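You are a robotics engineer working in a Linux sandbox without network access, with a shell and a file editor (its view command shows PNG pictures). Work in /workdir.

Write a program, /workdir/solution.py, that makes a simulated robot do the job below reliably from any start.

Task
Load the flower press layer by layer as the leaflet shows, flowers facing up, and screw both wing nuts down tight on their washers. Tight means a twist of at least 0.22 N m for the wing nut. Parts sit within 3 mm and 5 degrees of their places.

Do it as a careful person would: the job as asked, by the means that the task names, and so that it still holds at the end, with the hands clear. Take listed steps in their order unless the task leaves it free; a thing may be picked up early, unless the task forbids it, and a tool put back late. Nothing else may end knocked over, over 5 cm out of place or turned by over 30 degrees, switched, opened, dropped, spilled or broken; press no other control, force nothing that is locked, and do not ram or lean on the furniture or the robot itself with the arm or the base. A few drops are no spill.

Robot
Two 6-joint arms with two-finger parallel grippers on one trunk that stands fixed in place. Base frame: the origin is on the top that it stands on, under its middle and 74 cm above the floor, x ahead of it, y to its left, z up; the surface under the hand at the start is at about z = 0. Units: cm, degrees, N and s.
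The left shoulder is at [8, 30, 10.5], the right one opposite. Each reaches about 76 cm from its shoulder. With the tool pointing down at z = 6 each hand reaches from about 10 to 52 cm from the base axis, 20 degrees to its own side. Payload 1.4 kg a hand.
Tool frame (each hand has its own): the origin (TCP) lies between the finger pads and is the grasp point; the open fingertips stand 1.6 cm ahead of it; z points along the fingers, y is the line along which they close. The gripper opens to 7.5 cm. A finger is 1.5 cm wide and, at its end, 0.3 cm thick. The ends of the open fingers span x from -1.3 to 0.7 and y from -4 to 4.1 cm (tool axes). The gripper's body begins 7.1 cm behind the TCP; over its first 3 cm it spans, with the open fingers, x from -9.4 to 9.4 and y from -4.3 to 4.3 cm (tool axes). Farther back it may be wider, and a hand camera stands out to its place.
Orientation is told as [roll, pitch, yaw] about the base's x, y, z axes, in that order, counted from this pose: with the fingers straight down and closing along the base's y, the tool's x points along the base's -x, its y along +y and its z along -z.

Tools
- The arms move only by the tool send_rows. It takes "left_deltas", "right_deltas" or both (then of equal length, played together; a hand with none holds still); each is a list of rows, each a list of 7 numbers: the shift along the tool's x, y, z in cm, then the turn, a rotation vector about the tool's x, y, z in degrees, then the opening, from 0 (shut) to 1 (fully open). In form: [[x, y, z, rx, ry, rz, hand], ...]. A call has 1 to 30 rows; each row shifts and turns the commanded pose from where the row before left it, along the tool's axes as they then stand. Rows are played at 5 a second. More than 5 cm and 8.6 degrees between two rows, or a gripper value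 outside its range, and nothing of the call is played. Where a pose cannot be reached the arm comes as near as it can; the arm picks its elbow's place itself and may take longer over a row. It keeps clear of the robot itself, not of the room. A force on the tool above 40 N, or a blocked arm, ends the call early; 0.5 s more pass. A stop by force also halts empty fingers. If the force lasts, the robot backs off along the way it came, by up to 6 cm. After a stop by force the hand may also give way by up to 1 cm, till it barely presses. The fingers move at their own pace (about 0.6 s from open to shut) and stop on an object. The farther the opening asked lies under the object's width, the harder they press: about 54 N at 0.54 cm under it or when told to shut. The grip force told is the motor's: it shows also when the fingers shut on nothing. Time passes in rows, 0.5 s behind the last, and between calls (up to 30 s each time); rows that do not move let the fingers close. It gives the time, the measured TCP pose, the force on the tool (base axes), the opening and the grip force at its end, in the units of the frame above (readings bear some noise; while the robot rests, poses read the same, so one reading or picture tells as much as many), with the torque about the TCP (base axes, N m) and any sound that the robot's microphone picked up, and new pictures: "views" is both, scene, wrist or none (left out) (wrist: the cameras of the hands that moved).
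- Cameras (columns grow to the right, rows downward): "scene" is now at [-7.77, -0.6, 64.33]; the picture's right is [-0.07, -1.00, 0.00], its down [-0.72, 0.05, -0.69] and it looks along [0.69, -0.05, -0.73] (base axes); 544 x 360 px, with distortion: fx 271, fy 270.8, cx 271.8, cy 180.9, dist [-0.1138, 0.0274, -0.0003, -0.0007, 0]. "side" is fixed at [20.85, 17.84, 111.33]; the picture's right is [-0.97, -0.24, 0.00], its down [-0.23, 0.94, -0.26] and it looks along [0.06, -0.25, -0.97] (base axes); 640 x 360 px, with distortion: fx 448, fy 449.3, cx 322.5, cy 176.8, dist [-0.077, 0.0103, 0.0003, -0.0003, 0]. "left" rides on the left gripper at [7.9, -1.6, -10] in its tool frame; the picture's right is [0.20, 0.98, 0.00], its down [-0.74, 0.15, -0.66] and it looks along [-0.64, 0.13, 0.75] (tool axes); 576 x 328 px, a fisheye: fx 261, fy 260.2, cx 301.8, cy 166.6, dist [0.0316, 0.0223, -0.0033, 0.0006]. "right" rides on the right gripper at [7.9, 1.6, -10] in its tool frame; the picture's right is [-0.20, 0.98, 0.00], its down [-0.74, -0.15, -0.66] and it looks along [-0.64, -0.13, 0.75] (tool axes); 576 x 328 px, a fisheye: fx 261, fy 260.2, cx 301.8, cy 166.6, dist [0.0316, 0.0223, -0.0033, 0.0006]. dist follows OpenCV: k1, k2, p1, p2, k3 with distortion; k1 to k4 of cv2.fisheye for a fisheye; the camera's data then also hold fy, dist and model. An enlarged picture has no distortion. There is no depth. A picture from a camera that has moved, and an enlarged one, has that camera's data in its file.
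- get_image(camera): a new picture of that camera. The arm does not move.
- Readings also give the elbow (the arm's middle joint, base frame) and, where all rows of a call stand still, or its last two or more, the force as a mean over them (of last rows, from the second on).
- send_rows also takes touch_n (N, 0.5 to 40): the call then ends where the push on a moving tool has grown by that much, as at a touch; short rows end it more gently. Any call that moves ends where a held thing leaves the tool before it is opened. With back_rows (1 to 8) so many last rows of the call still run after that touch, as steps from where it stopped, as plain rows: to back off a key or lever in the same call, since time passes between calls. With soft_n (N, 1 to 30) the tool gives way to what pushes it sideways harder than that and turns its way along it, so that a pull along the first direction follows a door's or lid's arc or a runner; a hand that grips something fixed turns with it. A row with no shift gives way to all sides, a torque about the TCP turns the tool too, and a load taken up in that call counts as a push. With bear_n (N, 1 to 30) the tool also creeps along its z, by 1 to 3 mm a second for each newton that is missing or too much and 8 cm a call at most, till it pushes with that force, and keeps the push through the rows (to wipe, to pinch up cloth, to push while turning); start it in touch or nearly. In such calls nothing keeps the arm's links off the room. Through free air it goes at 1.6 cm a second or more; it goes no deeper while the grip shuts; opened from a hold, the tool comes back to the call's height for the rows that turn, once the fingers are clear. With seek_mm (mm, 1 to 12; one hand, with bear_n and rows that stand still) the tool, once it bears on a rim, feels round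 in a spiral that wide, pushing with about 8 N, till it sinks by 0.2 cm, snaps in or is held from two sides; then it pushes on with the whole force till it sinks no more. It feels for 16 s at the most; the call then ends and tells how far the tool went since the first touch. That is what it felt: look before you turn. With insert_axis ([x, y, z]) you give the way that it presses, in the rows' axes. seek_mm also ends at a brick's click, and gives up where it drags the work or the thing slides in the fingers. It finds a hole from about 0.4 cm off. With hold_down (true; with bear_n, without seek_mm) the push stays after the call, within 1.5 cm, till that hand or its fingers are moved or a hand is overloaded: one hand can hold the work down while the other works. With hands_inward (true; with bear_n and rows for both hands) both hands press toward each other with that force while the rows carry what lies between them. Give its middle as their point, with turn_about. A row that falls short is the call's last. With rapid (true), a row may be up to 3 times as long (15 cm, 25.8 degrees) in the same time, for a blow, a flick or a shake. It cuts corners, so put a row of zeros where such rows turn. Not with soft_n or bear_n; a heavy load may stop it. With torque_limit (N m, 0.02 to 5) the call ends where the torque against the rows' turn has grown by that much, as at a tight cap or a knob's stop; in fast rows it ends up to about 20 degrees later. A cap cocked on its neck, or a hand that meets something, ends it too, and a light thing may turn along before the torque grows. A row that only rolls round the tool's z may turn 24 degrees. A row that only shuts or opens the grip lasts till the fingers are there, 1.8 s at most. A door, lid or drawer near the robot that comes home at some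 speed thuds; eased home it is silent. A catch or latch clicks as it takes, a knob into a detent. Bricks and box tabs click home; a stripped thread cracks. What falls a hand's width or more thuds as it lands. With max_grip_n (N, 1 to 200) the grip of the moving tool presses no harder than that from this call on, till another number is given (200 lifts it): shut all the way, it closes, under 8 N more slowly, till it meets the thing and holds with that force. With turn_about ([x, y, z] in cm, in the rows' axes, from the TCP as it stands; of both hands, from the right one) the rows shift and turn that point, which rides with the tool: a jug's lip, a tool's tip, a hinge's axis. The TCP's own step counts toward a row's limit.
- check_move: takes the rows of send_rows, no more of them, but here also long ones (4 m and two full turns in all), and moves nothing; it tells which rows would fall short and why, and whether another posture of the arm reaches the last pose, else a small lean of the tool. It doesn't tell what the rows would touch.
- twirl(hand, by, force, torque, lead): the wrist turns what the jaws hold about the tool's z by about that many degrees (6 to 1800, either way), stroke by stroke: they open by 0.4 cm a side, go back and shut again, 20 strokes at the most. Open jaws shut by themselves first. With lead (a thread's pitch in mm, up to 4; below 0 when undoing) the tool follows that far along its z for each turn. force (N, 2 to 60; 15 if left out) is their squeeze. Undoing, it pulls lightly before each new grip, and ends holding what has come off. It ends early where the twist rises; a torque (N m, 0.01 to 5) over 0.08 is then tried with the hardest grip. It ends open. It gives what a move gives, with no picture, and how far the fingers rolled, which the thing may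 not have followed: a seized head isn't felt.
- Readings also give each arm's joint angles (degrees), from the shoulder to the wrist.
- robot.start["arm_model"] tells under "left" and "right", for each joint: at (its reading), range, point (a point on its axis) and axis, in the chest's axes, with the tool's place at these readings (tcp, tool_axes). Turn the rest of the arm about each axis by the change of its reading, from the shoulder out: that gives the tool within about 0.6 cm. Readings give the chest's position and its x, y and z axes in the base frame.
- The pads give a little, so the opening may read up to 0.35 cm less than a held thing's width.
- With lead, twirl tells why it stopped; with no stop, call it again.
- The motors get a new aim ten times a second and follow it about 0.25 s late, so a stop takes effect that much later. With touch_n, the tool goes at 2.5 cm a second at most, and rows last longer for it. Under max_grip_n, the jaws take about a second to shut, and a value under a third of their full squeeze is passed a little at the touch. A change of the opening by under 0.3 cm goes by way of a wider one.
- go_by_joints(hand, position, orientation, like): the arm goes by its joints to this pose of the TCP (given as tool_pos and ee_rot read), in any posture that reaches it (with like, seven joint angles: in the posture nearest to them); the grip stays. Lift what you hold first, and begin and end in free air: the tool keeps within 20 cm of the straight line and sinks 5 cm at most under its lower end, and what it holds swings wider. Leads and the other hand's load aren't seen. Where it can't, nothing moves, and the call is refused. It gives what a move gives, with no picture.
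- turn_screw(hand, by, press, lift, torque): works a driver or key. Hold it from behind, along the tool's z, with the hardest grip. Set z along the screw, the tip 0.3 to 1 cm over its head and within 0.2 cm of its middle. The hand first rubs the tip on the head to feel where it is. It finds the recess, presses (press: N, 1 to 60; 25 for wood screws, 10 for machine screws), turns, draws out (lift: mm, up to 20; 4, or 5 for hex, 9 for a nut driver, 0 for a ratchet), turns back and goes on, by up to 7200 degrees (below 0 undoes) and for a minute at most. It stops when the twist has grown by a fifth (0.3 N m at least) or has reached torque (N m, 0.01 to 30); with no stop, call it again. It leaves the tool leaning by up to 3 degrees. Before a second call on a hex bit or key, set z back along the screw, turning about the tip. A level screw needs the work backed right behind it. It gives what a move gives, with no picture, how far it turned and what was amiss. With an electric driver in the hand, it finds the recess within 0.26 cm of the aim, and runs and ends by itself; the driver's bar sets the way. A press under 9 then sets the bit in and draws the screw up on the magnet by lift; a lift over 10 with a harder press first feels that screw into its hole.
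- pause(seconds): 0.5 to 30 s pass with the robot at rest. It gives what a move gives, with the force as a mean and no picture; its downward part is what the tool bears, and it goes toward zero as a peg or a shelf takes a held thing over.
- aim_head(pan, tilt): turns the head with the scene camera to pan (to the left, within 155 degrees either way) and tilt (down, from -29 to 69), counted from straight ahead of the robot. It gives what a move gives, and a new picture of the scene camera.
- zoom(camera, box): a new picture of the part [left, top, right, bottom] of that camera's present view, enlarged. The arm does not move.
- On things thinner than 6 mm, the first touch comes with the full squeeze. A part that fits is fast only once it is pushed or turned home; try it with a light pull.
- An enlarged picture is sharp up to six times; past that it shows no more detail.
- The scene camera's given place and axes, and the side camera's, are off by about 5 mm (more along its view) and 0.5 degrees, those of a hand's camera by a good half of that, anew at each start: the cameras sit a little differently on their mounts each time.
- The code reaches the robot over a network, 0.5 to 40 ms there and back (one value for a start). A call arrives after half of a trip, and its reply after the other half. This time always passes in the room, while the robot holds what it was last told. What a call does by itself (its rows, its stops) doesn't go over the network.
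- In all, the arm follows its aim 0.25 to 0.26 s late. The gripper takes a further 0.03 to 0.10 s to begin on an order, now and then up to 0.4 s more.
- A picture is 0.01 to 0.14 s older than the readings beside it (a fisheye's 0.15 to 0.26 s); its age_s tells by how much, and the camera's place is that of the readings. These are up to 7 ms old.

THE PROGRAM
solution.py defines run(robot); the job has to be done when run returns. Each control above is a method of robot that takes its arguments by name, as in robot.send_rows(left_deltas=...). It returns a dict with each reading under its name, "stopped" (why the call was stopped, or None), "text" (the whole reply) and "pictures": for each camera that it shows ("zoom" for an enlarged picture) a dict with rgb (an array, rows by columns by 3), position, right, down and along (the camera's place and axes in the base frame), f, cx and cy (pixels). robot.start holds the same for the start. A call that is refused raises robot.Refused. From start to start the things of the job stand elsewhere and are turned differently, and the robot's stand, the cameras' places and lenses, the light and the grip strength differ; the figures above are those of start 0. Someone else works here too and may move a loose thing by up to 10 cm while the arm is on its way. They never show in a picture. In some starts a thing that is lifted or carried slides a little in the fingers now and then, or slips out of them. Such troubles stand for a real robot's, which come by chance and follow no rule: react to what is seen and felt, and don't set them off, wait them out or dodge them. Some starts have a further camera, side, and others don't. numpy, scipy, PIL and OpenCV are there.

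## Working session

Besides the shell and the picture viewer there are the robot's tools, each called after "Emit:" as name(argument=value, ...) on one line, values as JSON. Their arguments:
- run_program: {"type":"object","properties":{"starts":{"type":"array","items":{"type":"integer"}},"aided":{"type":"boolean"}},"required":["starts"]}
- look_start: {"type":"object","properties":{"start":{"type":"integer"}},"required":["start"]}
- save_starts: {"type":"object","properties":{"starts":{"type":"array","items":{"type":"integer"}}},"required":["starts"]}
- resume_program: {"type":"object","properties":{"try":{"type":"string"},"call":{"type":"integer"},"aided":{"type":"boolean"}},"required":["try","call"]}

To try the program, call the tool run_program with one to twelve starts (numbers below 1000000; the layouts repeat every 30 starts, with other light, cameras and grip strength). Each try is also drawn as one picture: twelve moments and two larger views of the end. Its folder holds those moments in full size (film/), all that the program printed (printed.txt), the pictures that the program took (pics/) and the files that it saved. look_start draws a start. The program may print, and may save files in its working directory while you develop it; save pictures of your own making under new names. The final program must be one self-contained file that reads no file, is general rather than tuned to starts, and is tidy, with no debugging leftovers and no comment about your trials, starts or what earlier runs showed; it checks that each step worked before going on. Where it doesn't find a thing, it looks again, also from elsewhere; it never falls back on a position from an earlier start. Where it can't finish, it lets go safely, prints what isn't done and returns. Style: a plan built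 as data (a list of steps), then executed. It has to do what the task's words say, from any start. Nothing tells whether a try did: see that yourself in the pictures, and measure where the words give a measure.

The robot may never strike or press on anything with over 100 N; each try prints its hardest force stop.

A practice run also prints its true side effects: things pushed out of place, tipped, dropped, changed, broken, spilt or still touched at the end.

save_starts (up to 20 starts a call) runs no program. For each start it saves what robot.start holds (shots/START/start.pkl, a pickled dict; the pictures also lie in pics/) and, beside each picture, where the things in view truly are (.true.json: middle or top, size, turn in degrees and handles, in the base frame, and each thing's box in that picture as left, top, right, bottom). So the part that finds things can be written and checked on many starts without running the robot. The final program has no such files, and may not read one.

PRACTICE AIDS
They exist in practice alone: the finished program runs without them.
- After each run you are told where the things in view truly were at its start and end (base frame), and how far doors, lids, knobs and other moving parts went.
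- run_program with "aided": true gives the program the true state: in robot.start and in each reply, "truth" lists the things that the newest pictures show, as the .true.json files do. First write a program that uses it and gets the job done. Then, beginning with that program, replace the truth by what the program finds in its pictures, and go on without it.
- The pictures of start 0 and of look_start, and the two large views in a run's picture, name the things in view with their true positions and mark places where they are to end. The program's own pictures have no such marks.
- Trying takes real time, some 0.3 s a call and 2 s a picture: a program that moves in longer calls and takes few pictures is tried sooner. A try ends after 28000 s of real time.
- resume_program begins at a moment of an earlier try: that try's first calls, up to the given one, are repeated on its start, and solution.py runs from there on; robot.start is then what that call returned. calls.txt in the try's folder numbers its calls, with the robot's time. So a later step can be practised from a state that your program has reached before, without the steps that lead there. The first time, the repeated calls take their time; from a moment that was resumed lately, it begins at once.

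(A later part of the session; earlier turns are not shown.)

```bash
cd /workdir && cat src/e_find.py src/f_place.py
```

```text
# ---------------------------------------------------------------- finding things by their colour

TONES = {"board": (0, 0, 0), "table": (-0.08, -0.09, 0.17), "press": (-0.01, 0.12, -0.16), "card": (-0.34, 0.17, -0.24),
         "yellow sheet": (0.26, -0.1, -0.16), "blue sheet": (0.08, -0.25, 0.31), "blotter": (0.25, -0.1, 0.17),
         "plate": (-0.61, 0.21, -0.06), "washer": (0.1, -0.08, 0.16)}


class TopView:
    """The views' tones as seen from straight above, if everything lay at the height of `middle`."""

    def __init__(self, views, middle, half, scale):
        xs, ys = (np.arange(-h, h, 1 / scale) for h in half)
        self.points, self.scale = middle + np.stack(np.meshgrid(xs, ys, 0, indexing="ij"), -1)[:, :, 0], scale
        self.tones, self.seen_by = np.zeros(self.points.shape), np.full(self.points.shape[:2], -1)
        for index, view in enumerate(views):
            at = view.pixels(self.points)
            new = view.shows(at) & (self.seen_by < 0)
            self.tones[new], self.seen_by[new] = view.tones(view.sample(at))[new], index

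    def likeness(self, kind, rivals):
        odds = {name: np.exp(-0.5 * length((self.tones - TONES[name]) / [0.15, 0.06, 0.07]) ** 2) for name in {kind, *rivals}}
        return np.where(self.seen_by < 0, 0.25, odds[kind] / (sum(odds.values()) + 0.002))

    def match(self, likeness, outside, reach, yaws):
        """The score and pose at which a figure best covers the likeness, with a rim that does not.

        outside(x, y) tells how far outside the figure a point lies.
        """
        steps = np.arange(-int(reach * self.scale), int(reach * self.scale) + 1) / self.scale
        x, y = np.meshgrid(steps, steps, indexing="ij")
        best = (-1, None)
        for yaw in yaws:
            c, s = np.cos(np.radians(yaw)), np.sin(np.radians(yaw))
            distance = outside(c * x + s * y, c * y - s * x)
            inside, rim = distance < 0, (distance > 0) & (distance < 0.5 + 0.07 * reach)
            scores = cv2.filter2D(likeness.astype(np.float32), -1, inside / inside.sum() - 0.7 * rim / rim.sum(),
                                  borderType=cv2.BORDER_CONSTANT)
            at = np.unravel_index(scores.argmax(), scores.shape)
            if scores[at] > best[0]:
                best = (scores[at], pose(self.points[at], turn(Z * yaw)))
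        return best

    def covered(self, where, outside):
        local = carry(inverse(where), self.points)
        return outside(local[..., 0], local[..., 1]) < 0.5


def outside_strip(x, y):
    return np.maximum(np.abs(x) - HALF_WIDTH, np.abs(y) - HALF_LENGTH)


def outside_washer(x, y):
    return np.hypot(x, y) - WASHER_RADIUS


def outside_board(x, y):
    low, high = BOARD_BOX
    return np.maximum.reduce([low[0] - x, x - high[0], low[1] - y, y - high[1]])


def underside(part):
    """Points of a part that may bear on what it lies on."""
    if part.kind == "nut":
        return part.shape.points[::3]
    spots = grid((HALF_WIDTH, 0.25), (HALF_LENGTH, 0.25), 0)
    return spots[(outside_washer if part.kind == "washer" else outside_strip)(spots[:, 0], spots[:, 1]) < 0]


def afloat(part, shift, supports):
    """How high a part, if shifted, is above what is under it; a bolt through a hole does not count."""
    points = carry(part.world, underside(part)) + shift
    return np.sort(points[:, 2] - heights(points, supports))[0 if part.kind == "nut" else 10]


def come_to_rest(part, eye, supports):
    """Slides a part along the line of sight until it lies on something."""
    ray = (part.middle - eye) / (part.middle - eye)[2]
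    for z in np.arange(min(9.0, eye[2] - 4), -1.5, -0.3):
        rise = z - part.place[2]
        if (gap := afloat(part, ray * rise, supports)) < 0.15:
            part.local = shifted(part.local, ray * (rise - gap))
            return


def pin_down(views, part, others, spreads, enough=0.72):
    """Fits a part to the views, searching around its pose if need be. Returns the share of its outline on edges."""
    start, fine = part.local, (5, 4, 3, 2, 2)
    quality = fit(views, [part], {part: spreads}, others, fine)[part][0]
    if quality < enough:
        first, part.local = part.local, start
        blur = max(view.focal[0] / length(view.frame.place - part.place) for view in views) * 0.05 + 1
        strip = part.shape.radius > 5
        shifts = grid((0.6, 0.15), (1.8, 0.15), (0.9, 0.15), 0, 0, 0) if strip else grid(*[(0.8, 0.1)] * 3, 0, 0, 0)
        turns = grid(0, 0, 0, (14, 1), (8, 2), (4, 1)) if strip else grid(0, 0, 0, (24, 4), (24, 4), 0)
        for size in (1, 0.5):
            for steps in (shifts, turns):
                search(views, [part], part, size * steps @ np.kron(np.eye(2), part.local[:3, :3].T), others, blur)
        second = fit(views, [part], {part: [0.4] * 3 + [5] * 3}, others, (8, 6) + fine)[part][0]
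        if second > quality + 0.08:
            return second
        part.local = first
    return quality


def find_flat_parts(views, kind, count, supports, area):
    """Up to so many strips or washers."""
    washer = kind == "washer"
    top = TopView(views, *area, 7 if washer else 3)
    likeness = top.likeness(kind, [name for name in TONES if name != "washer"])
    outside, reach, yaws = (outside_washer, 2, [0]) if washer else (outside_strip, 10.5, np.arange(-90, 90, 5))
    found = []
    for _ in range(count + 3):
        score, where = top.match(likeness, outside, reach, yaws)
        if score < 0.2 or len(found) == count:
            break
        covered = top.covered(where, outside)
        likeness[covered] = 0
        part = Thing(kind, part_shape(kind), where)
        eye = views[top.seen_by[covered].max()].frame.place
        part.local = shifted(where, -Z * THICKNESS[kind])
        come_to_rest(part, eye, supports)
        search(views, [part], part, grid((0.5, 0.1), (0.5, 0.1), 0, 0, 0, 0 if washer else (3, 1)), supports + [part], 1)
        if pin_down(views, part, supports + [part], [0.3, 0.3, 0, 0, 0, 2]) > 0.5:
            come_to_rest(part, eye, supports)
            found.append(part)
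    return found


def is_brass(tones):
    green, red, blue = np.moveaxis(tones, -1, 0)
    return (blue < np.minimum(-0.45, -2.2 * red)) & (red > -0.15) & (green > -2)


def find_nuts(views, count, supports, area):
    """Rough places of up to so many nuts."""
    top = TopView(views, *area, 6)
    patches = is_brass(top.tones)
    labels, number = ndimage.label(ndimage.binary_dilation(patches, iterations=3))
    sizes = ndimage.sum(patches, labels, np.arange(1, number + 1)) / top.scale ** 2
    found = []
    for index in [i for i in np.argsort(-sizes) if 0.3 < sizes[i] < 16][:count]:
        patch = patches & (labels == index + 1)
        nut = Thing("nut", part_shape("nut"), pose(top.points[patch].mean(0) - Z))
        come_to_rest(nut, views[top.seen_by[patch].max()].frame.place, supports)
        found.append(nut)
    return found


class Silhouette:
    """The brass in a view around a point, to compare poses of a nut with."""
    SIZE = 96

    def __init__(self, view, point):
        self.view, self.into = view, inverse(view.frame.world)
        self.scale = self.SIZE / 8 * length(point - view.frame.place) / view.focal[0]
        self.corner = view.pixels(point) - self.SIZE / 2 / self.scale
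        at = self.corner + np.stack(np.meshgrid(*[np.arange(self.SIZE)] * 2), -1) / self.scale
        self.shown = view.shows(at)
        self.brass = is_brass(view.tones(view.sample(at, cv2.GaussianBlur(view.image, (0, 0), 0.8)))) & self.shown
        labels, number = ndimage.label(ndimage.binary_dilation(self.brass, iterations=4))
        self.brass &= labels == np.bincount(labels[self.brass], minlength=1).argmax()

    def drawn(self, where):
        image = np.zeros((self.SIZE, self.SIZE), np.uint8)
        for solid in part_shape("nut").solids:
            at = (self.view.project(carry(self.into @ where, solid)) - self.corner) * self.scale
            cv2.fillConvexPoly(image, cv2.convexHull((at * 8).astype(np.int32)), 1, shift=3)
        return (image > 0) & self.shown

    def centred(self, where):
        """The pose, shifted so that its picture is centred on the brass and about as large."""
        drawn = self.drawn(where)
        if not drawn.any() or not self.brass.any():
            return where
        down, right = (np.argwhere(self.brass).mean(0) - np.argwhere(drawn).mean(0)) * 8 / self.SIZE
        where = shifted(where, self.into[:3, :3].T @ [right, down, 0])
        ray = carry(where, part_shape("nut").middle) - self.view.frame.place
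        model, seen = (cv2.contourArea(cv2.convexHull(np.argwhere(mask).astype(np.int32))) + 1 for mask in (drawn, self.brass))
        return shifted(where, unit(ray) * np.clip(length(ray) * (np.sqrt(0.92 * model / seen) - 1), -2.5, 2.5))


def match_nut(views, nut, others, any_way):
    """Finds a nut's pose from its silhouettes and then its edges. Returns how well both agree, from 0 to 1."""
    shapes = [Silhouette(view, nut.middle) for view in views]

    def overlap(where):
        pairs = [(shape.drawn(where), shape.brass) for shape in shapes]
        return sum((a & b).sum() for a, b in pairs) / (sum((a | b).sum() for a, b in pairs) + 1)

    def about_middle(axes):
        return pose(nut.middle - axes @ nut.shape.middle, axes)

    def climbed(where):
        score = overlap(where)
        for size in (1, 1, 1, 0.5, 0.5, 0.25):
            for step in np.vstack([np.eye(6), -np.eye(6)]) * ([0.2] * 3 + [7] * 3) * size:
                trial = nudged(where @ pose(nut.shape.middle), step) @ pose(-nut.shape.middle)
                if (better := overlap(trial)) > score:
                    score, where = better, trial
        return where

    guesses = [nut.world] + ([] if nut.parent else [shapes[0].centred(nut.world)])
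    if any_way:
        turns = [turn(Z * yaw) for yaw in range(0, 180, 15)]
        turns += [turn(Z * yaw) @ turn(Y * tilt) @ turn(Z * spin) for tilt in (35, 65, 90, 116, 150, 180)
                  for yaw in range(0, 360, 20) for spin in (0, -35, 35, 90)]
        guesses += [shapes[0].centred(about_middle(axes)) for axes in turns]
    results, parent = [], nut.parent
    for where in sorted(guesses, key=overlap, reverse=True)[:6]:
        nut.local, nut.parent = climbed(where), None
        quality = fit(views, [nut], {nut: [0.3] * 3 + [6] * 3}, others, (10, 8, 6, 4, 3, 2))[nut][0]
        results.append((overlap(nut.local), quality, nut.local))
    shared, quality, nut.local = max(results, key=lambda result: result[0] + result[1])
    nut.attach(parent)
    return min((shared + quality) / 2, 3.5 * shared)

# ---------------------------------------------------------------- the workplace as it is seen

TRAVEL_Z = 13.0
PRESS_PLAY = np.array([0.13, 0.13, 0, 0, 0, 0.5])
SEARCH_AREA = (np.array([-8, 0, 3.0]), (24, 48))


def hand_pose(place, yaw, lean=0.0):
    """Fingers down; a lean above zero tips the hand toward its camera's side."""
    return pose(place, turn(Z * yaw) @ turn(Y * -lean) @ DOWN)


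def at_height(p, z):
    return shifted(p, Z * (z - p[2, 3]))


def overall(agreements):
    shares, amounts = np.array(list(agreements.values())).T
    return shares @ amounts / (amounts.sum() + 1e-9), amounts.sum()


class Workplace:
    """Keeps track of the board, the press, the parts and the hands."""

    def __init__(self, robot):
        self.robot = robot
        self.base = Frame(pose([-35, 0, 0]))
        self.head = Frame(pose(), self.base)
        self.board, self.press = Thing("board", board_shape(), pose()), Thing("press", press_shape(), pose())
        self.bolts = Thing("bolts", bolts_shape(), pose())
        self.fixtures = [self.board, self.press, self.bolts]
        self.backdrop = Thing("backdrop", Shape([np.vstack([box((15, -60, 0), (40, 60, 6.5)), box((30, -60, 0), (40, 60, 28))])], (), 2), pose())
        self.arms = [Arm(robot, side, self.base) for side in ("left", "right")]
        self.loose, self.fitted, self.board_colours = [], [], {}
        self.take_head_picture(robot.start["pictures"]["scene"])

    @property
    def things(self):
        return self.fixtures + self.loose + self.fitted

    def held_by(self, arm):
        return next((part for part in self.loose if part.parent is arm.tool), None)

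    def clearance(self, thing, ignored=()):
        """How far a thing keeps from the table and from all other things."""
        gaps = [gap_between(thing, other) for other in self.things + [self.backdrop] if other not in ignored]
        return min(gaps + [carry(thing.world, thing.shape.corners)[:, 2].min()])

    def hand_clearance(self, tool, gap, part=None):
        return self.clearance(Thing("hand", hand_shape(round(gap, 1)), tool), [part])

    def body_clearance(self, tool):
        return self.clearance(Thing("hand", hand_shape(), tool), self.loose)

    # ---- pictures

    def balanced(self, view):
        """Gives the view the colour that the bare board has in its camera."""
        points = grid((16, 1), (37, 1), 0) + [-3, 0, BOARD_TOP + 0.05]
        points = points[view.shows(view.pixels(points))]
        for thing in self.things:
            into = inverse(thing.world)
            points = points[~thing.shape.hides(carry(into, points), carry(into, view.frame.place))]
        if len(points) > 100:
            self.board_colours[view.frame] = np.median(view.sample(view.pixels(points)), 0)
        view.board_colour = self.board_colours.get(view.frame, view.board_colour)
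        return view

    def take_head_picture(self, picture):
        self.head.local = camera_pose(picture)
        self.head_whole = self.masked(picture)

    def masked(self, picture):
        view = View(picture, self.head)
        for arm in self.arms:
            for hull in arm.hulls():
                view.hide(hull, margin=max(1, int(view.focal[0] / 400)))
        return view

    def head_view(self, points):
        """An enlarged picture of the head's camera that holds the points."""
        size, at = self.head_whole.size, self.head_whole.pixels(points)
        half = size / 2 * np.clip((np.ptp(at, axis=0) / size).max() * 1.08, 1 / 6, 1)
        edges = np.clip((at.min(0) + at.max(0)) / 2, half, size - half) + [-half, half]
        picture = self.robot.zoom(camera="scene", box=edges.round().astype(int).ravel().tolist())["pictures"]["zoom"]
        return self.balanced(self.masked(picture))

    # ---- the board and the cameras

    def spot_board(self):
        """Finds the board in the head's whole picture. Returns how well it and the press show there."""
        view, trial = self.head_whole, Frame(pose())
        view.frame = Frame(self.head.local)
        top = TopView([view], [35, 0, BOARD_TOP], (35, 70), 1.5)
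        warmth = top.tones[..., 1] - top.tones[..., 2]
        wood = np.clip((warmth - np.percentile(warmth[top.seen_by == 0], 20)) / 0.1 - 1, -1, 1) * (top.seen_by == 0)
        trial.local = at_height(top.match(wood, outside_board, 48, np.arange(-20, 21, 2))[1], 0)
        things = [Thing(t.kind, t.shape, pose(), trial) for t in self.fixtures]
        search([view], things, trial, grid((3, 0.5), (4, 1), 0, 0, 0, (3, 1)), things, 1.2)
        search([view], things[1:], trial, grid((0.9, 0.3), (7, 0.3), 0, 0, 0, 0), things, 1.0)
        search([view], things, trial, grid((0.9, 0.3), (0.6, 0.3), 0, 0, 0, (4, 0.5)), things, 1.0)
        quality = fit([view], things, {trial: [2, 2, 0, 0, 0, 2]}, things, (3, 2, 2))[things[1]][0]
        view.frame, self.base.local = self.head, inverse(trial.local)
        for arm in self.arms:
            arm.take(arm.reply)
        return quality

    def aim_head(self, point):
        ray = carry(inverse(self.base.local), point) - self.head.local[:3, 3]
        tilt = np.degrees(np.arctan2(-ray[2], length(ray[:2])))
        self.take_head_picture(self.robot.aim_head(pan=float(heading(ray)), tilt=float(min(tilt, 68)))["pictures"]["scene"])

    def overview(self):
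        """Two enlarged pictures of the board and the table in front of it."""
        return [self.head_view(box((-29, -3 * s, 0), (14, 43 * s, 3))) for s in (1, -1)]

    def locate_head(self, views):
        """Measures the head's place from the board. Returns how well the press shows."""
        things = self.fixtures
        search(views, things, self.head, grid((1, 0.25), (1, 0.25), (1.5, 0.5), 0, 0, 0), things, 2)
        return fit(views, things, {self.head: [1, 1, 1, 0.7, 0.7, 0.7]}, things, (5, 4, 3, 2, 2, 2))[self.press][0]

    def landmarks(self, arm):
        """The board, the press, the top of its stack, and the strips that lie about."""
        strips = [part for part in self.loose if part.shape.radius > 5 and part.parent is not arm.tool]
        return self.fixtures + [part for part in self.fitted if part.shape.radius > 5][-1:] + strips

    def locate_hand(self, arm):
        """Measures where the hand is from a picture of its camera, which it returns."""
        view, marks, others, expected = arm.view(), self.landmarks(arm), self.things, arm.tool.local
        practised = len(arm.calibration.angles) > 0
        quality, amount = 0, 0
        if practised:
            quality, amount = overall(fit([view], marks, {arm.tool: [0.4] * 3 + [1] * 3}, others, (10, 7, 5, 3, 2, 2)))
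        if quality < 0.75:
            first, arm.tool.local = arm.tool.local, expected
            view.frame = Frame(arm.camera.world)
            for size in (0.5, 0.3) if practised else (1, 1, 0.5):
                search([view], marks, view.frame, size * grid(0, 0, 0, (7.2, 1.2), (7.2, 1.2), (8.4, 1.2)), others, 3)
                search([view], marks, view.frame, size * grid((2, 0.5), (2, 0.5), (1.5, 0.5), 0, 0, 0), others, 2.5)
            arm.tool.local, view.frame = view.frame.local @ inverse(arm.camera.local), arm.camera
            second = overall(fit([view], marks, {arm.tool: [1] * 3 + [2] * 3}, others, (12, 9, 7, 5, 3, 2, 2)))
            if second[0] > quality + 0.05:
                quality, amount = second
            else:
                arm.tool.local = first
        if quality > (0.45 if practised else 0.55):
            arm.fix(arm.tool.local, amount > 300 and quality > 0.55)
        else:
            arm.tool.local = expected
        return self.balanced(view)

    # ---- the parts

    def find_parts(self, views, wanted):
        """Adds the parts that the views show, until there are so many of each kind."""
        for kind in sorted(set(wanted), key=lambda name: (name == "nut", name == "washer", name)):
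            count = wanted.count(kind) - sum(part.kind == kind for part in self.loose)
            if count <= 0:
                continue
            masks = [view.mask.copy() for view in views]
            buried = [part for part in self.fitted if part.shape.radius > 5][:-1]
            covered = [t for t in self.things if t.kind in (kind, "yellow sheet" if kind == "nut" else kind) and t not in buried]
            for view, thing in itertools.product(views, covered):
                view.hide(thing.shape.corners, thing)
            if kind != "nut":
                self.loose += find_flat_parts(views, kind, count, self.things, SEARCH_AREA)
            for nut in find_nuts(views, count + 3, self.things, SEARCH_AREA) if kind == "nut" else []:
                if count > 0 and self.confirm_nut(nut, views[0].frame):
                    self.loose.append(nut)
                    count -= 1
            for view, mask in zip(views, masks):
                view.mask, view.maps = mask, {}

    def confirm_nut(self, nut, camera):
        """Measures a nut in an enlarged picture. Returns whether it is there."""
        arm = next((arm for arm in self.arms if arm.camera is camera), None)
        view = arm.close_view(nut.middle, 60) if arm else self.head_view(nut.middle + box([-3] * 3, [3] * 3))
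        score = match_nut([self.balanced(view)], nut, list({*self.things, nut}), True)
        others = [thing for thing in self.things if thing is not nut]
        come_to_rest(nut, view.frame.place, [thing for thing in others if thing.kind != "nut"])
        return score > 0.5 and all(length(t.middle - nut.middle) > 1.3 for t in others if t.kind == "nut")

    def follow_part(self, views, part):
        """Fits a part that should be near its known pose. Returns whether it is there."""
        if part.kind == "nut":
            close = [view for view in views if view.model is None]
            return match_nut(close, part, self.things, False) > 0.64 or match_nut(close, part, self.things, True) > 0.5
        spreads = [0.3, 0.3, 0.1, 0.5, 0.5, 2] if part.parent is None else [0.2] * 3 + [2] * 3
        return pin_down(views, part, self.things, spreads) > 0.45

    def anchor(self, arm, nut, views, earlier):
        """Corrects the hand's place by a lying nut, which the head may have seen earlier, for where little of the board shows."""
        nut.attach(arm.tool)
        if earlier is not None:
            ray, miss = unit(earlier - self.head.place), earlier - nut.middle
            miss -= ray * (ray @ miss)
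            if length(miss) < 2.5:
                arm.tool.local = shifted(arm.tool.local, miss)
                fit(views, self.landmarks(arm), {arm.tool: [0.1, 0.1, 0.4, 0.7, 0.7, 0.7]}, self.things, (9, 7, 5, 3, 2, 2))
        gap = afloat(nut, 0, [thing for thing in self.things if thing is not nut])
        arm.fix(shifted(arm.tool.local, -Z * gap * (abs(gap) < 0.8)), False)
        nut.attach(None)

    def refine(self, arm, part, views):
        """Fits the hand and a part to all views at once. Returns a score for how well everything agrees."""
        marks = [mark for mark in self.landmarks(arm) if mark not in (part, self.bolts)]
        free = {arm.tool: [0.1] * 3 + [0.6] * 3, part: [0.2] * 3 + [2] * 3}
        agreements = fit(views, marks + [part], free, self.things, (5, 4, 3, 2, 2))
        return 2 * overall(agreements)[0] + agreements[part][0]

    def measure_bolts(self, views):
        fit(views, [self.bolts], {self.bolts: [0.05, 0.05, 0, 0, 0, 0.25]}, self.things, (8, 6, 4, 3, 2))
        self.bolts.local = nudged(pose(), np.clip(step_to(self.bolts.local, pose()), -PRESS_PLAY, PRESS_PLAY))

    def look_at(self, arm, part, with_head=False, earlier=None):
        """Measures the hand and a part, and with the head also the bolts. Returns whether the part is where it was.

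        A held strip screens the board from the hand's camera, so the hand is then also placed by the head's view.
        """
        views, small = [self.locate_hand(arm)], part.shape.radius < 5
        if small:
            views.append(self.balanced(arm.close_view(part.middle, 60)))
        if with_head:
            views.append(self.head_view(part.middle + box(*np.outer([-1, 1], [3, 3, 3] if small else [4, 10, 3]))))
        screened = with_head and not small and part.parent is arm.tool
        start, outcomes = (arm.tool.local, part.local), []
        for by_head in (False, True) if screened else (False,):
            arm.tool.local, part.local = start
            if self.follow_part(views[:1] if by_head else views, part):
                if by_head:
                    search(views[1:], [part], arm.tool, grid((0.6, 0.05), (0.3, 0.1), 0, 0, 0, 0), self.things, 1)
                if part.kind == "nut" and not with_head:
                    self.anchor(arm, part, views, earlier)
                score = self.refine(arm, part, views) if with_head else 0
                outcomes.append((score, arm.tool.local, part.local))
        _, arm.tool.local, part.local = max(outcomes, key=lambda outcome: outcome[0], default=(0, *start))
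        if outcomes and with_head:
            arm.fix(arm.tool.local, False)
            if not screened:
                self.measure_bolts(views[-2:])
        return bool(outcomes)
```

```bash
cd /workdir && cat src/g_job.py; cat dev/hooks.py dev/full.py; cat tmp/ed.py tmp/rep.py sh2.sh show.sh
```

```text
# ---------------------------------------------------------------- handling things

Step = collections.namedtuple("Step", "action kind seat")
Hold = collections.namedtuple("Hold", "cost tool width")
Grasp = collections.namedtuple("Grasp", "arm tool width gap")
SMALL = ("washer", "nut")


def make_plan():
    """The leaflet's steps; a seat is the middle of the part's underside on the press."""
    plan, z = [], BASE_TOP
    for kind in ("card", "yellow sheet", "blotter", "card", "blue sheet", "blotter", "plate"):
        plan.append(Step("lay", kind, (0, 0, z)))
        z += THICKNESS[kind] - 0.01
    plan += [Step("lay", "washer", (0, y, z)) for y in (BOLT_Y, -BOLT_Y)]
    z += THICKNESS["washer"]
    plan += [Step(action, "nut", (0, y, z)) for action in ("screw_on", "tighten") for y in (BOLT_Y, -BOLT_Y)]
    return plan


def holes_of(part):
    return carry(part.world, [[0, 0, 0]] if part.kind in SMALL else [[0, -BOLT_Y, 0], [0, BOLT_Y, 0]])


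def apart(one, other):
    """How unlike two poses are, ten degrees counting as a centimetre."""
    return length(step_to(one, other) * [1, 1, 1, 0.1, 0.1, 0.1])


class Handling(Workplace):
    """Moves the hands about, finds parts, picks them up and puts them down."""

    def __init__(self, robot, wanted):
        super().__init__(robot)
        self.wanted, self.grasp, self.failed = wanted, None, []

    # ---- getting about

    def route(self, arm, target):
        here = arm.tool.local
        step = step_to(target, here)
        if length(step[:2]) < 2.5 and length(step[3:]) < 12:
            return [target]
        return [at_height(p, max(TRAVEL_Z, p[2, 3])) for p in (here, target)] + [target]

    def make_way(self, arm, target):
        """Parks the other arm, unless the target lies far out at this arm's own side."""
        for other in self.arms:
            if other is not arm and length(other.tool.place - self.parking(other)[:3, 3]) > 3 and target[1, 3] * arm.sign < 34:
                self.park(other)

    def travel(self, arm, target):
        if not arm.in_step:
            if arm.tool.place[2] < TRAVEL_Z - 1:
                arm.move(at_height(arm.tool.local, TRAVEL_Z))
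            arm.regain_step()
        self.make_way(arm, target)
        arm.move(*self.route(arm, target), pace=2.5)
        self.check_hold(arm)
        if not arm.in_step:
            raise Trouble(f"the {arm.side} arm did not get through")

    def may_travel(self, arm, target, margin):
        self.make_way(arm, target)
        return arm.may_go(self.route(arm, target), margin)

    def parking(self, arm):
        """A pose out at the arm's own side, clear of the head's view of the board."""
        x, y, _ = carry(self.base.local, [35, 30 * arm.sign, 0])
        return hand_pose([min(x, -2), arm.sign * max(arm.sign * y, 36), TRAVEL_Z], 0)

    def park(self, arm):
        if length(arm.tool.place - self.parking(arm)[:3, 3]) > 1.5:
            self.travel(arm, self.parking(arm))

    def check_hold(self, arm):
        part = self.held_by(arm)
        if part and abs(arm.gap + 0.1 - self.grasp.width) > 0.7:
            raise Trouble(f"the {part.kind} is no longer held as it was")

    def go(self, arm, target, within=0.1):
        if length(step_to(target, arm.tool.local) * [1, 1, 0.5, 0.1, 0.1, 0.1]) > 1:
            self.travel(arm, shifted(target, 1.5 * Z))
        arm.approach(target, within)
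        self.check_hold(arm)
        if not arm.in_step:
            self.travel(arm, shifted(target, 1.5 * Z))
            arm.approach(target, within)

    # ---- looking around

    def prepare(self):
        self.spot_board()
        for arm in self.arms:
            arm.find_mount()
        for aside in (0, 12, -12):
            for arm in self.arms:
                self.park(arm)
            self.aim_head([-6, aside, BOARD_TOP])
            self.spot_board()
            views = self.overview()
            if self.locate_head(views) > 0.6:
                self.find_parts([self.balanced(view) for view in views], self.wanted)
                return
        raise Trouble("the press was not found")

    def calibrate(self, arm):
        """Lets a hand that has not worked yet see where it truly is."""
        for x, y, lean in ((-4, 18, 20), (-7, 14, 10), (-2, 24, 25), (-8, 20, 0)):
            if len(arm.calibration.angles) == 0:
                self.travel(arm, hand_pose([x, y * arm.sign, TRAVEL_Z], -90 * arm.sign, lean))
                self.locate_hand(arm)
        if len(arm.calibration.angles) == 0:
            raise Trouble(f"the {arm.side} hand's camera does not recognise the board")

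    def survey(self, kind):
        """Looks for the loose parts anew with the head and, while none of this kind shows, with the hands."""
        for arm in self.arms:
            self.park(arm)
        self.loose = []
        self.find_parts(self.overview(), self.wanted)
        for (x, y), arm in itertools.product(((-14, 8), (-14, 26), (2, 26), (2, 8), (-22, 14)), self.arms):
            target = hand_pose([x, y * arm.sign, TRAVEL_Z + 2], -70 * arm.sign, -10)
            if not any(part.kind == kind for part in self.loose) and arm.room_at(target) > -10:
                self.calibrate(arm)
                self.travel(arm, target)
                self.find_parts([self.locate_hand(arm)], self.wanted)

    def choose(self, step):
        if not any(part.kind == step.kind for part in self.loose):
            self.survey(step.kind)
        parts = [part for part in self.loose if part.kind == step.kind]
        if not parts:
            raise Trouble(f"no {step.kind} was found")
        rival = np.multiply(step.seat, [1, -1, 1])
        return min(parts, key=lambda part: 1.1 * length(part.place - step.seat) - length(part.place - rival) - 0.1 * part.place[2])

    # ---- picking up and putting down

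    def best_grasp(self, part, options, so_far):
        """Of (arm, hold, pose it must also reach), the cheapest that is in reach and leaves the fingers room."""
        queue, barred = [], []
        for arm, (cost, tool, width), there in options:
            change = min(apart(tool, so_far.tool), 4) if so_far and so_far.arm is arm else 4
            wrist_x = carry(inverse(self.base.local) @ tool, [0, 0, -16])[0]
            cost += change + 0.05 * length(tool[:2, 3] - arm.shoulder[:2]) + 0.8 * max(0, 15 - wrist_x)
            cost += sum(3 * np.exp(-apart(tool, old.tool) / 3) for old in self.failed if old.arm is arm)
            heapq.heappush(queue, (cost, len(queue), 0.3, arm, tool, width, there, change))
        while queue:
            cost, index, room, *option = heapq.heappop(queue)
            arm, tool, width, there, change = option
            if any(other is arm and apart(tool, old) < reach for other, old, reach in barred):
                continue
            if min(arm.room_at(tool), arm.room_at(there)) < 0.5:
                barred.append((arm, tool, 0.45))
                continue
            raised = shifted(tool, room * Z)
            gap = next((gap for gap in (width + 1.8, width + 0.9) if self.hand_clearance(raised, gap, part) > room + 0.02), None)
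            if gap is None or self.hand_clearance(raised, width, part) < room:
                if room:
                    heapq.heappush(queue, (cost + 4, index, 0, *option))
            elif change < 0.3 or self.may_travel(arm, tool, 1.5 if change < 1.5 else 3.5):
                return Grasp(arm, tool, width, gap)
            else:
                barred.append((arm, tool, 0.9))
        raise Trouble(f"the {part.kind} cannot be taken where it lies")

    def pick(self, part, options, earlier=None):
        """Looks at a part from close by and takes it. options() gives the holds for it as it then lies."""
        self.grasp, height = self.best_grasp(part, options(), None), 3.5
        for _ in range(8):
            arm = self.grasp.arm
            self.calibrate(arm)
            arm.opening = min(1.0, self.grasp.gap / 7.5)
            self.go(arm, shifted(self.grasp.tool, Z * height), 0.6 if height > 2 else 0.15)
            if not self.look_at(arm, part, False, earlier):
                raise Trouble(f"the {part.kind} is not where it was")
            self.grasp = self.best_grasp(part, options(), self.grasp)
            miss = apart(shifted(self.grasp.tool, Z * height), self.grasp.arm.tool.local)
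            if height < 1 and miss < 0.8:
                break
            height = 0.9 if miss < 3 else 3.5
        else:
            raise Trouble(f"the hand does not get into place over the {part.kind}")
        _, tool, _, gap = self.grasp
        arm.opening = min(1.0, gap / 7.5)
        touching = self.hand_clearance(shifted(tool, -0.15 * Z), gap, part) < 0
        arm.move(shifted(tool, -0.3 * touching * Z), pace=0.5, free=False)
        if abs(arm.tool.place[2] - tool[2, 3]) > 0.15:
            arm.move(shifted(tool, -0.3 * touching * Z), free=False)
        arm.grip(0, 30 if part.kind in SMALL else 25)
        part.attach(arm.tool)
        part.local = shifted(part.local, -Y * carry(part.local, part.shape.middle)[1])
        self.check_hold(arm)
        return arm

    def look_in_hand(self, arm, part):
        self.check_hold(arm)
        if not self.look_at(arm, part, True):
            raise Trouble(f"the {part.kind} cannot be made out in the hand")

    def let_go(self, arm, part):
        part.attach(None)
        arm.grip(max(arm.gap, self.grasp.width) + 1.5)

    def give_back(self, arm):
        """Puts what the hand holds down where it was taken, and lifts the empty hand clear."""
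        part = self.held_by(arm)
        if part:
            self.loose.remove(part)
            if arm.gap > 0.15:
                self.travel(arm, shifted(self.grasp.tool, 2 * Z))
                arm.move(shifted(self.grasp.tool, 0.2 * Z), pace=0.5, free=False)
            self.let_go(arm, part)
        self.travel(arm, at_height(arm.tool.local, max(TRAVEL_Z, arm.tool.place[2])))

# ======== development only
import pickle,time,os,sys,traceback
np.set_printoptions(precision=2,suppress=True,linewidth=220)
class Rob:
    def __init__(s,r,n=0): s.r,s.n,s.start,s.Refused,s.truth=r,n,r.start,r.Refused,None
    def __getattr__(s,name):
        f=getattr(s.r,name)
        def call(**k):
            if time.time()-T0>4500 and not s.__dict__.get('cap'): s.cap=1; raise RuntimeError('dev time cap')
            s.n+=1; o=f(**k)
            if o.get('truth'): s.truth=o['truth']
            if name in('get_image','zoom'): PICS.append(o['pictures'])
            if o.get('stopped'): say('STOPPED',name,o['stopped'])
            for l in o['text'].split('\n'):
                if name!='check_move' and ('out of reach' in l or 'sound' in l or 'heard' in l): say('TEXT',l[:200])
            return o
        return call
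ROB=None; PICS=[]; NEW=[]; T0=time.time()
_print=print; LOG=open('log.txt','w')
def say(*a): _print(f'[{ROB.n}]',*[round(float(x),2) if isinstance(x,(float,np.floating)) else x for x in a],flush=True,file=LOG)
def print(*a): _print(*a,flush=True); say('PRINT',*a)
_vi=View.__init__
def _init(s,*a): _vi(s,*a); NEW.append(s)
View.__init__=_init
def _overlay(v,things):
    im=v.image.astype(np.uint8).copy(); cs,_=cv2.findContours(v.mask,cv2.RETR_LIST,cv2.CHAIN_APPROX_SIMPLE); cv2.drawContours(im,cs,-1,(0,255,255),1)
    for t in traces_of([v],things,things):
        t.snap(2); good=(np.abs(t.misses())<1.2)&(t.trust>0)
        for u,g in zip(t.at,good): cv2.circle(im,(int(u[0]*16),int(u[1]*16)),9,(0,200,0) if g else (255,0,0),-1,cv2.LINE_AA,4)
    return im
def dump(w,tag):
    ims=[_overlay(v,w.things) for v in NEW[-4:]]; NEW.clear()
    if ims:
        h=max(i.shape[0] for i in ims); cv2.imwrite(f'o{ROB.n:04d}_{tag}.jpg',np.hstack([np.pad(i,((0,h-i.shape[0]),(0,0),(0,0))) for i in ims])[...,::-1])
NM={'press card':'card','yellow flower sheet':'yellow sheet','blue flower sheet':'blue sheet','white blotter':'blotter','press plate':'plate','press washer':'washer','wing nut':'nut'}
def terr(w,p):
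    if not ROB.truth or getattr(w,'c',None) is None: return ''
    e=[p.middle+w.c-t['centre'] for t in ROB.truth if NM.get(t['name'])==p.kind]
    return min(e,key=length) if e else ''
def wrap(cls,name,after):
    f=getattr(cls,name)
    def g(s,*a,**k):
        pre=a[0].tool.local if a and isinstance(a[0],Arm) else None
        r=f(s,*a,**k); after(s,r,pre,*a); return r
    setattr(cls,name,g)
Q=[]
for _n in ('overall','pin_down','match_nut'):
    def _mk(f,n):
        def g(*a,**k): r=f(*a,**k); Q.append(n[0]+str(np.round(r,2))); return r
        return g
    globals()[_n]=_mk(globals()[_n],_n)
def qs(): s=' '.join(Q); Q.clear(); return s
def _look(s,r,pre,arm,part,*a):
    say('look',arm.side[0],part.kind,r,qs(),'tool',step_to(arm.tool.local,pre),'part',part.place,'tilt',slope(part.world),'bolt',np.array(s.off_bolts(part)) if a and a[0] else '','err',terr(s,part),'press',step_to(s.bolts.local,pose())[[0,1,5]] if a and a[0] else ''); dump(s,part.kind[:4])
wrap(Workplace,'look_at',_look)
wrap(Workplace,'find_parts',lambda s,r,pre,*a:(say('found',qs(),*[f'{p.kind[:4]}{p.place}{slope(p.world):.0f}' for p in s.loose]),dump(s,'find')))
wrap(Handling,'calibrate',lambda s,r,pre,arm:Q and (say('calib',qs(),arm.calibration.errors[-1]),dump(s,'cal')))
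wrap(Arm,'grip',lambda s,r,pre,*a:say('grip',a,s.gap,s.reply[s.side+'_gripper_force']))
def _d(a,tool): return f"{a.side[0]} {tool[:3,3]} lean {180-slope(tool):.0f} j{a.angles_for(tool).round()}"
wrap(Handling,'best_grasp',lambda s,r,pre,part,o,so: (so is None or apart(so.tool,r.tool)>0.6) and say('grasp',_d(r.arm,r.tool),'w',r.width,'gap',r.gap,'askew',askew(part,r.tool),'t',round(time.time()-T0)))
wrap(Job,'plan_rest',lambda s,r,pre,arm,nut,t: say('rest',r[:3,3],slope(r),_d(arm,r@inverse(nut.local))))
_MG=Arm.may_go
wrap(Arm,'may_go',lambda s,r,pre,t,m: r or say('barred',_d(s,t[-1])))
class _P(pickle.Pickler):
    def persistent_id(s,o):
        if isinstance(o,Rob): return 'rob'
        if isinstance(o,type) and globals().get(o.__name__) is o and o.__module__==Frame.__module__: return o.__name__
class _U(pickle.Unpickler):
    def persistent_load(s,i): return ROB if i=='rob' else globals()[i]
def save(job,i):
    for a in job.arms: a.first_view.maps={}; a.reply={k:v for k,v in a.reply.items() if k!='pictures'}
    job.head_whole.maps={}
    _P(open(f'cp{ROB.n}.pkl','wb')).dump((job,i)); say('CHECKPOINT',i,'t',time.time()-T0)
def load(robot,run,n):
    global ROB
    ROB=Rob(robot,n); job,i=_U(open(f'/workdir/runs/{run}/cp{n}.pkl','rb')).load()
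    for p in job.loose+job.fitted: p.shape=part_shape(p.kind)
    job.board.shape=board_shape(); job.press.shape=press_shape()
    if not hasattr(job,'bolts'):
        job.press.local=pose(); job.bolts=Thing('bolts',bolts_shape(),pose()); job.fixtures=[job.board,job.press,job.bolts]
    return job,i
def begin(robot):
    global ROB
    ROB=Rob(robot); job=Job(ROB,make_plan()); T=robot.start.get('truth')
    job.c=np.array([t for t in T if t['name']=='press base'][0]['centre'])*[1,1,0] if T else None
    return job
import io
class _L(_P):
    def persistent_id(s,o):
        if isinstance(o,np.ndarray) and o.size>100000: return 'big'
        return _P.persistent_id(s,o)
_la=Workplace.look_at
def _rec(s,arm,part,*a):
    f=io.BytesIO(); _L(f).dump((s,arm,part,a)); PICS.clear(); r=_la(s,arm,part,*a)
    if ROB.truth and getattr(s,'c',None) is not None:
        pics=[{k:{**v,'rgb':cv2.imencode('.jpg',v['rgb'],[cv2.IMWRITE_JPEG_QUALITY,97])[1]} for k,v in p.items()} for p in PICS]
        pickle.dump((f.getvalue(),pics,ROB.truth),open(f'look{ROB.n:04d}.pkl','wb'))
    return r
Workplace.look_at=_rec
_att=Job.attempt
def _attempt(s,step):
    save(s,len(s.remaining)); say('STEP',step.action,step.kind,'clock',s.arms[0].reply.get('clock'),s.arms[1].reply.get('clock')); _att(s,step)
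Job.attempt=_attempt
_mv=Arm.move
def _move(s,*a,**k):
    r=_mv(s,*a,**k)
    if k.get('free')==False: say('  mv',s.side[0],s.tool.place,round(heading(s.tool.local[:3,1])-90),'F',np.array(r[s.side+'_ft_force']),'T',r[s.side+'_torque'][2],'gap',s.gap)
    return r
Arm.move=_move
def run(robot):
    if RESUME:
        job,_=load(robot,*RESUME); Job.prepare=lambda s:None
    else: job=begin(robot); job.remaining.append(job.remaining[-2])
    try:
        job.execute(); print('DONE',ROB.n,round(time.time()-T0))
    except (Trouble, robot.Refused) as trouble:
        print(f"Stopped: {trouble}. Not done:", len(job.remaining))
    except Exception: print(traceback.format_exc())
    finally:
        job.stand_clear()
def sub(f,a,b,n=1):
    f='/workdir/'+f; s=open(f).read(); assert s.count(a)>=1,(f,a); open(f,'w').write(s.replace(a,b) if n==0 else s.replace(a,b,n))
def cut(f,start,end,new):
    f='/workdir/'+f; s=open(f).read(); a=s.index(start); b=s.index(end,a) if end else len(s); open(f,'w').write(s[:a]+new+s[b:])
exec(open('/workdir/tmp/lib.py').read())
import io
NM={'press card':'card','yellow flower sheet':'yellow sheet','blue flower sheet':'blue sheet','white blotter':'blotter','press plate':'plate','press washer':'washer','wing nut':'nut'}
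class Mock:
    def nxt(s,**k):
        p=s.pics.pop(0); return {'pictures':{k:{**v,'rgb':cv2.imdecode(v['rgb'],1)} for k,v in p.items()}}
    get_image=zoom=nxt
M=Mock()
class _U(pickle.Unpickler):
    def persistent_load(s,i): return M if i=='rob' else None if i=='big' else globals()[i]
NEW=[]; _vi=View.__init__
def _init(s,*a): _vi(s,*a); NEW.append(s)
View.__init__=_init
def get(f):
    b,pics,T=pickle.load(open(f,'rb')); M.pics=list(pics); job,arm,part,a=_U(io.BytesIO(b)).load(); NEW.clear()
    for p in job.loose+job.fitted: p.shape=part_shape(p.kind)
    job.board.shape=board_shape(); job.press.shape=press_shape()
    if not hasattr(job,'bolts'):
        job.press.local=pose(); job.bolts=Thing('bolts',bolts_shape(),pose()); job.fixtures=[job.board,job.press,job.bolts]
    job.bolts.shape=bolts_shape()
    return job,arm,part,a,T
def terr(job,p,T): return min([p.middle+job.c-t['centre'] for t in T if NM.get(t['name'])==p.kind] or [np.full(3,9.)],key=length)
Q=[]
for _n in ('overall','pin_down','match_nut'):
    def _mk(f,n):
        def g(*a,**k): r=f(*a,**k); Q.append(n[0]+str(np.round(r if n!='overall' else r[0],2))); return r
        return g
    globals()[_n]=_mk(globals()[_n],_n)
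def qs(): s=' '.join(Q); Q.clear(); return s
def cp(f):
    job,i=_U(open('/workdir/runs/'+f,'rb')).load()
    for p in job.loose+job.fitted: p.shape=part_shape(p.kind)
    return job
#!/bin/bash
# usage: sh2.sh run from to
/workdir/show.sh $1 260 | grep -v -e CHECK -e calib -e found | sed -E 's/o\[([.0-9]+) [0-9. ]+\]/o\1/g; s/ press.*//; s/out of reach, approached as far as the arm can//; s/np.float64//g; s/([0-9]\.[0-9]{2})[0-9]+/\1/g; s/ \]/]/g' | awk -v a=${2:-0} -v b=${3:-99999} '{k=substr($1,2)+0} k>=a && k<=b' | awk '/barred/{n++; next} {if(n) print "   (barred x" n ")"; n=0; print}'
#!/bin/bash
d=$(ls -d /workdir/runs/$1 /workdir/runs/$1* 2>/dev/null | sort | head -1); f=$d/log.txt; [ -f $f ] || f=$d/printed.txt; sed -E 's/ +/ /g; s/look //; s/True //; s/\[ /[/g; s/\b0\././g' $f | cut -c1-${2:-190}
```

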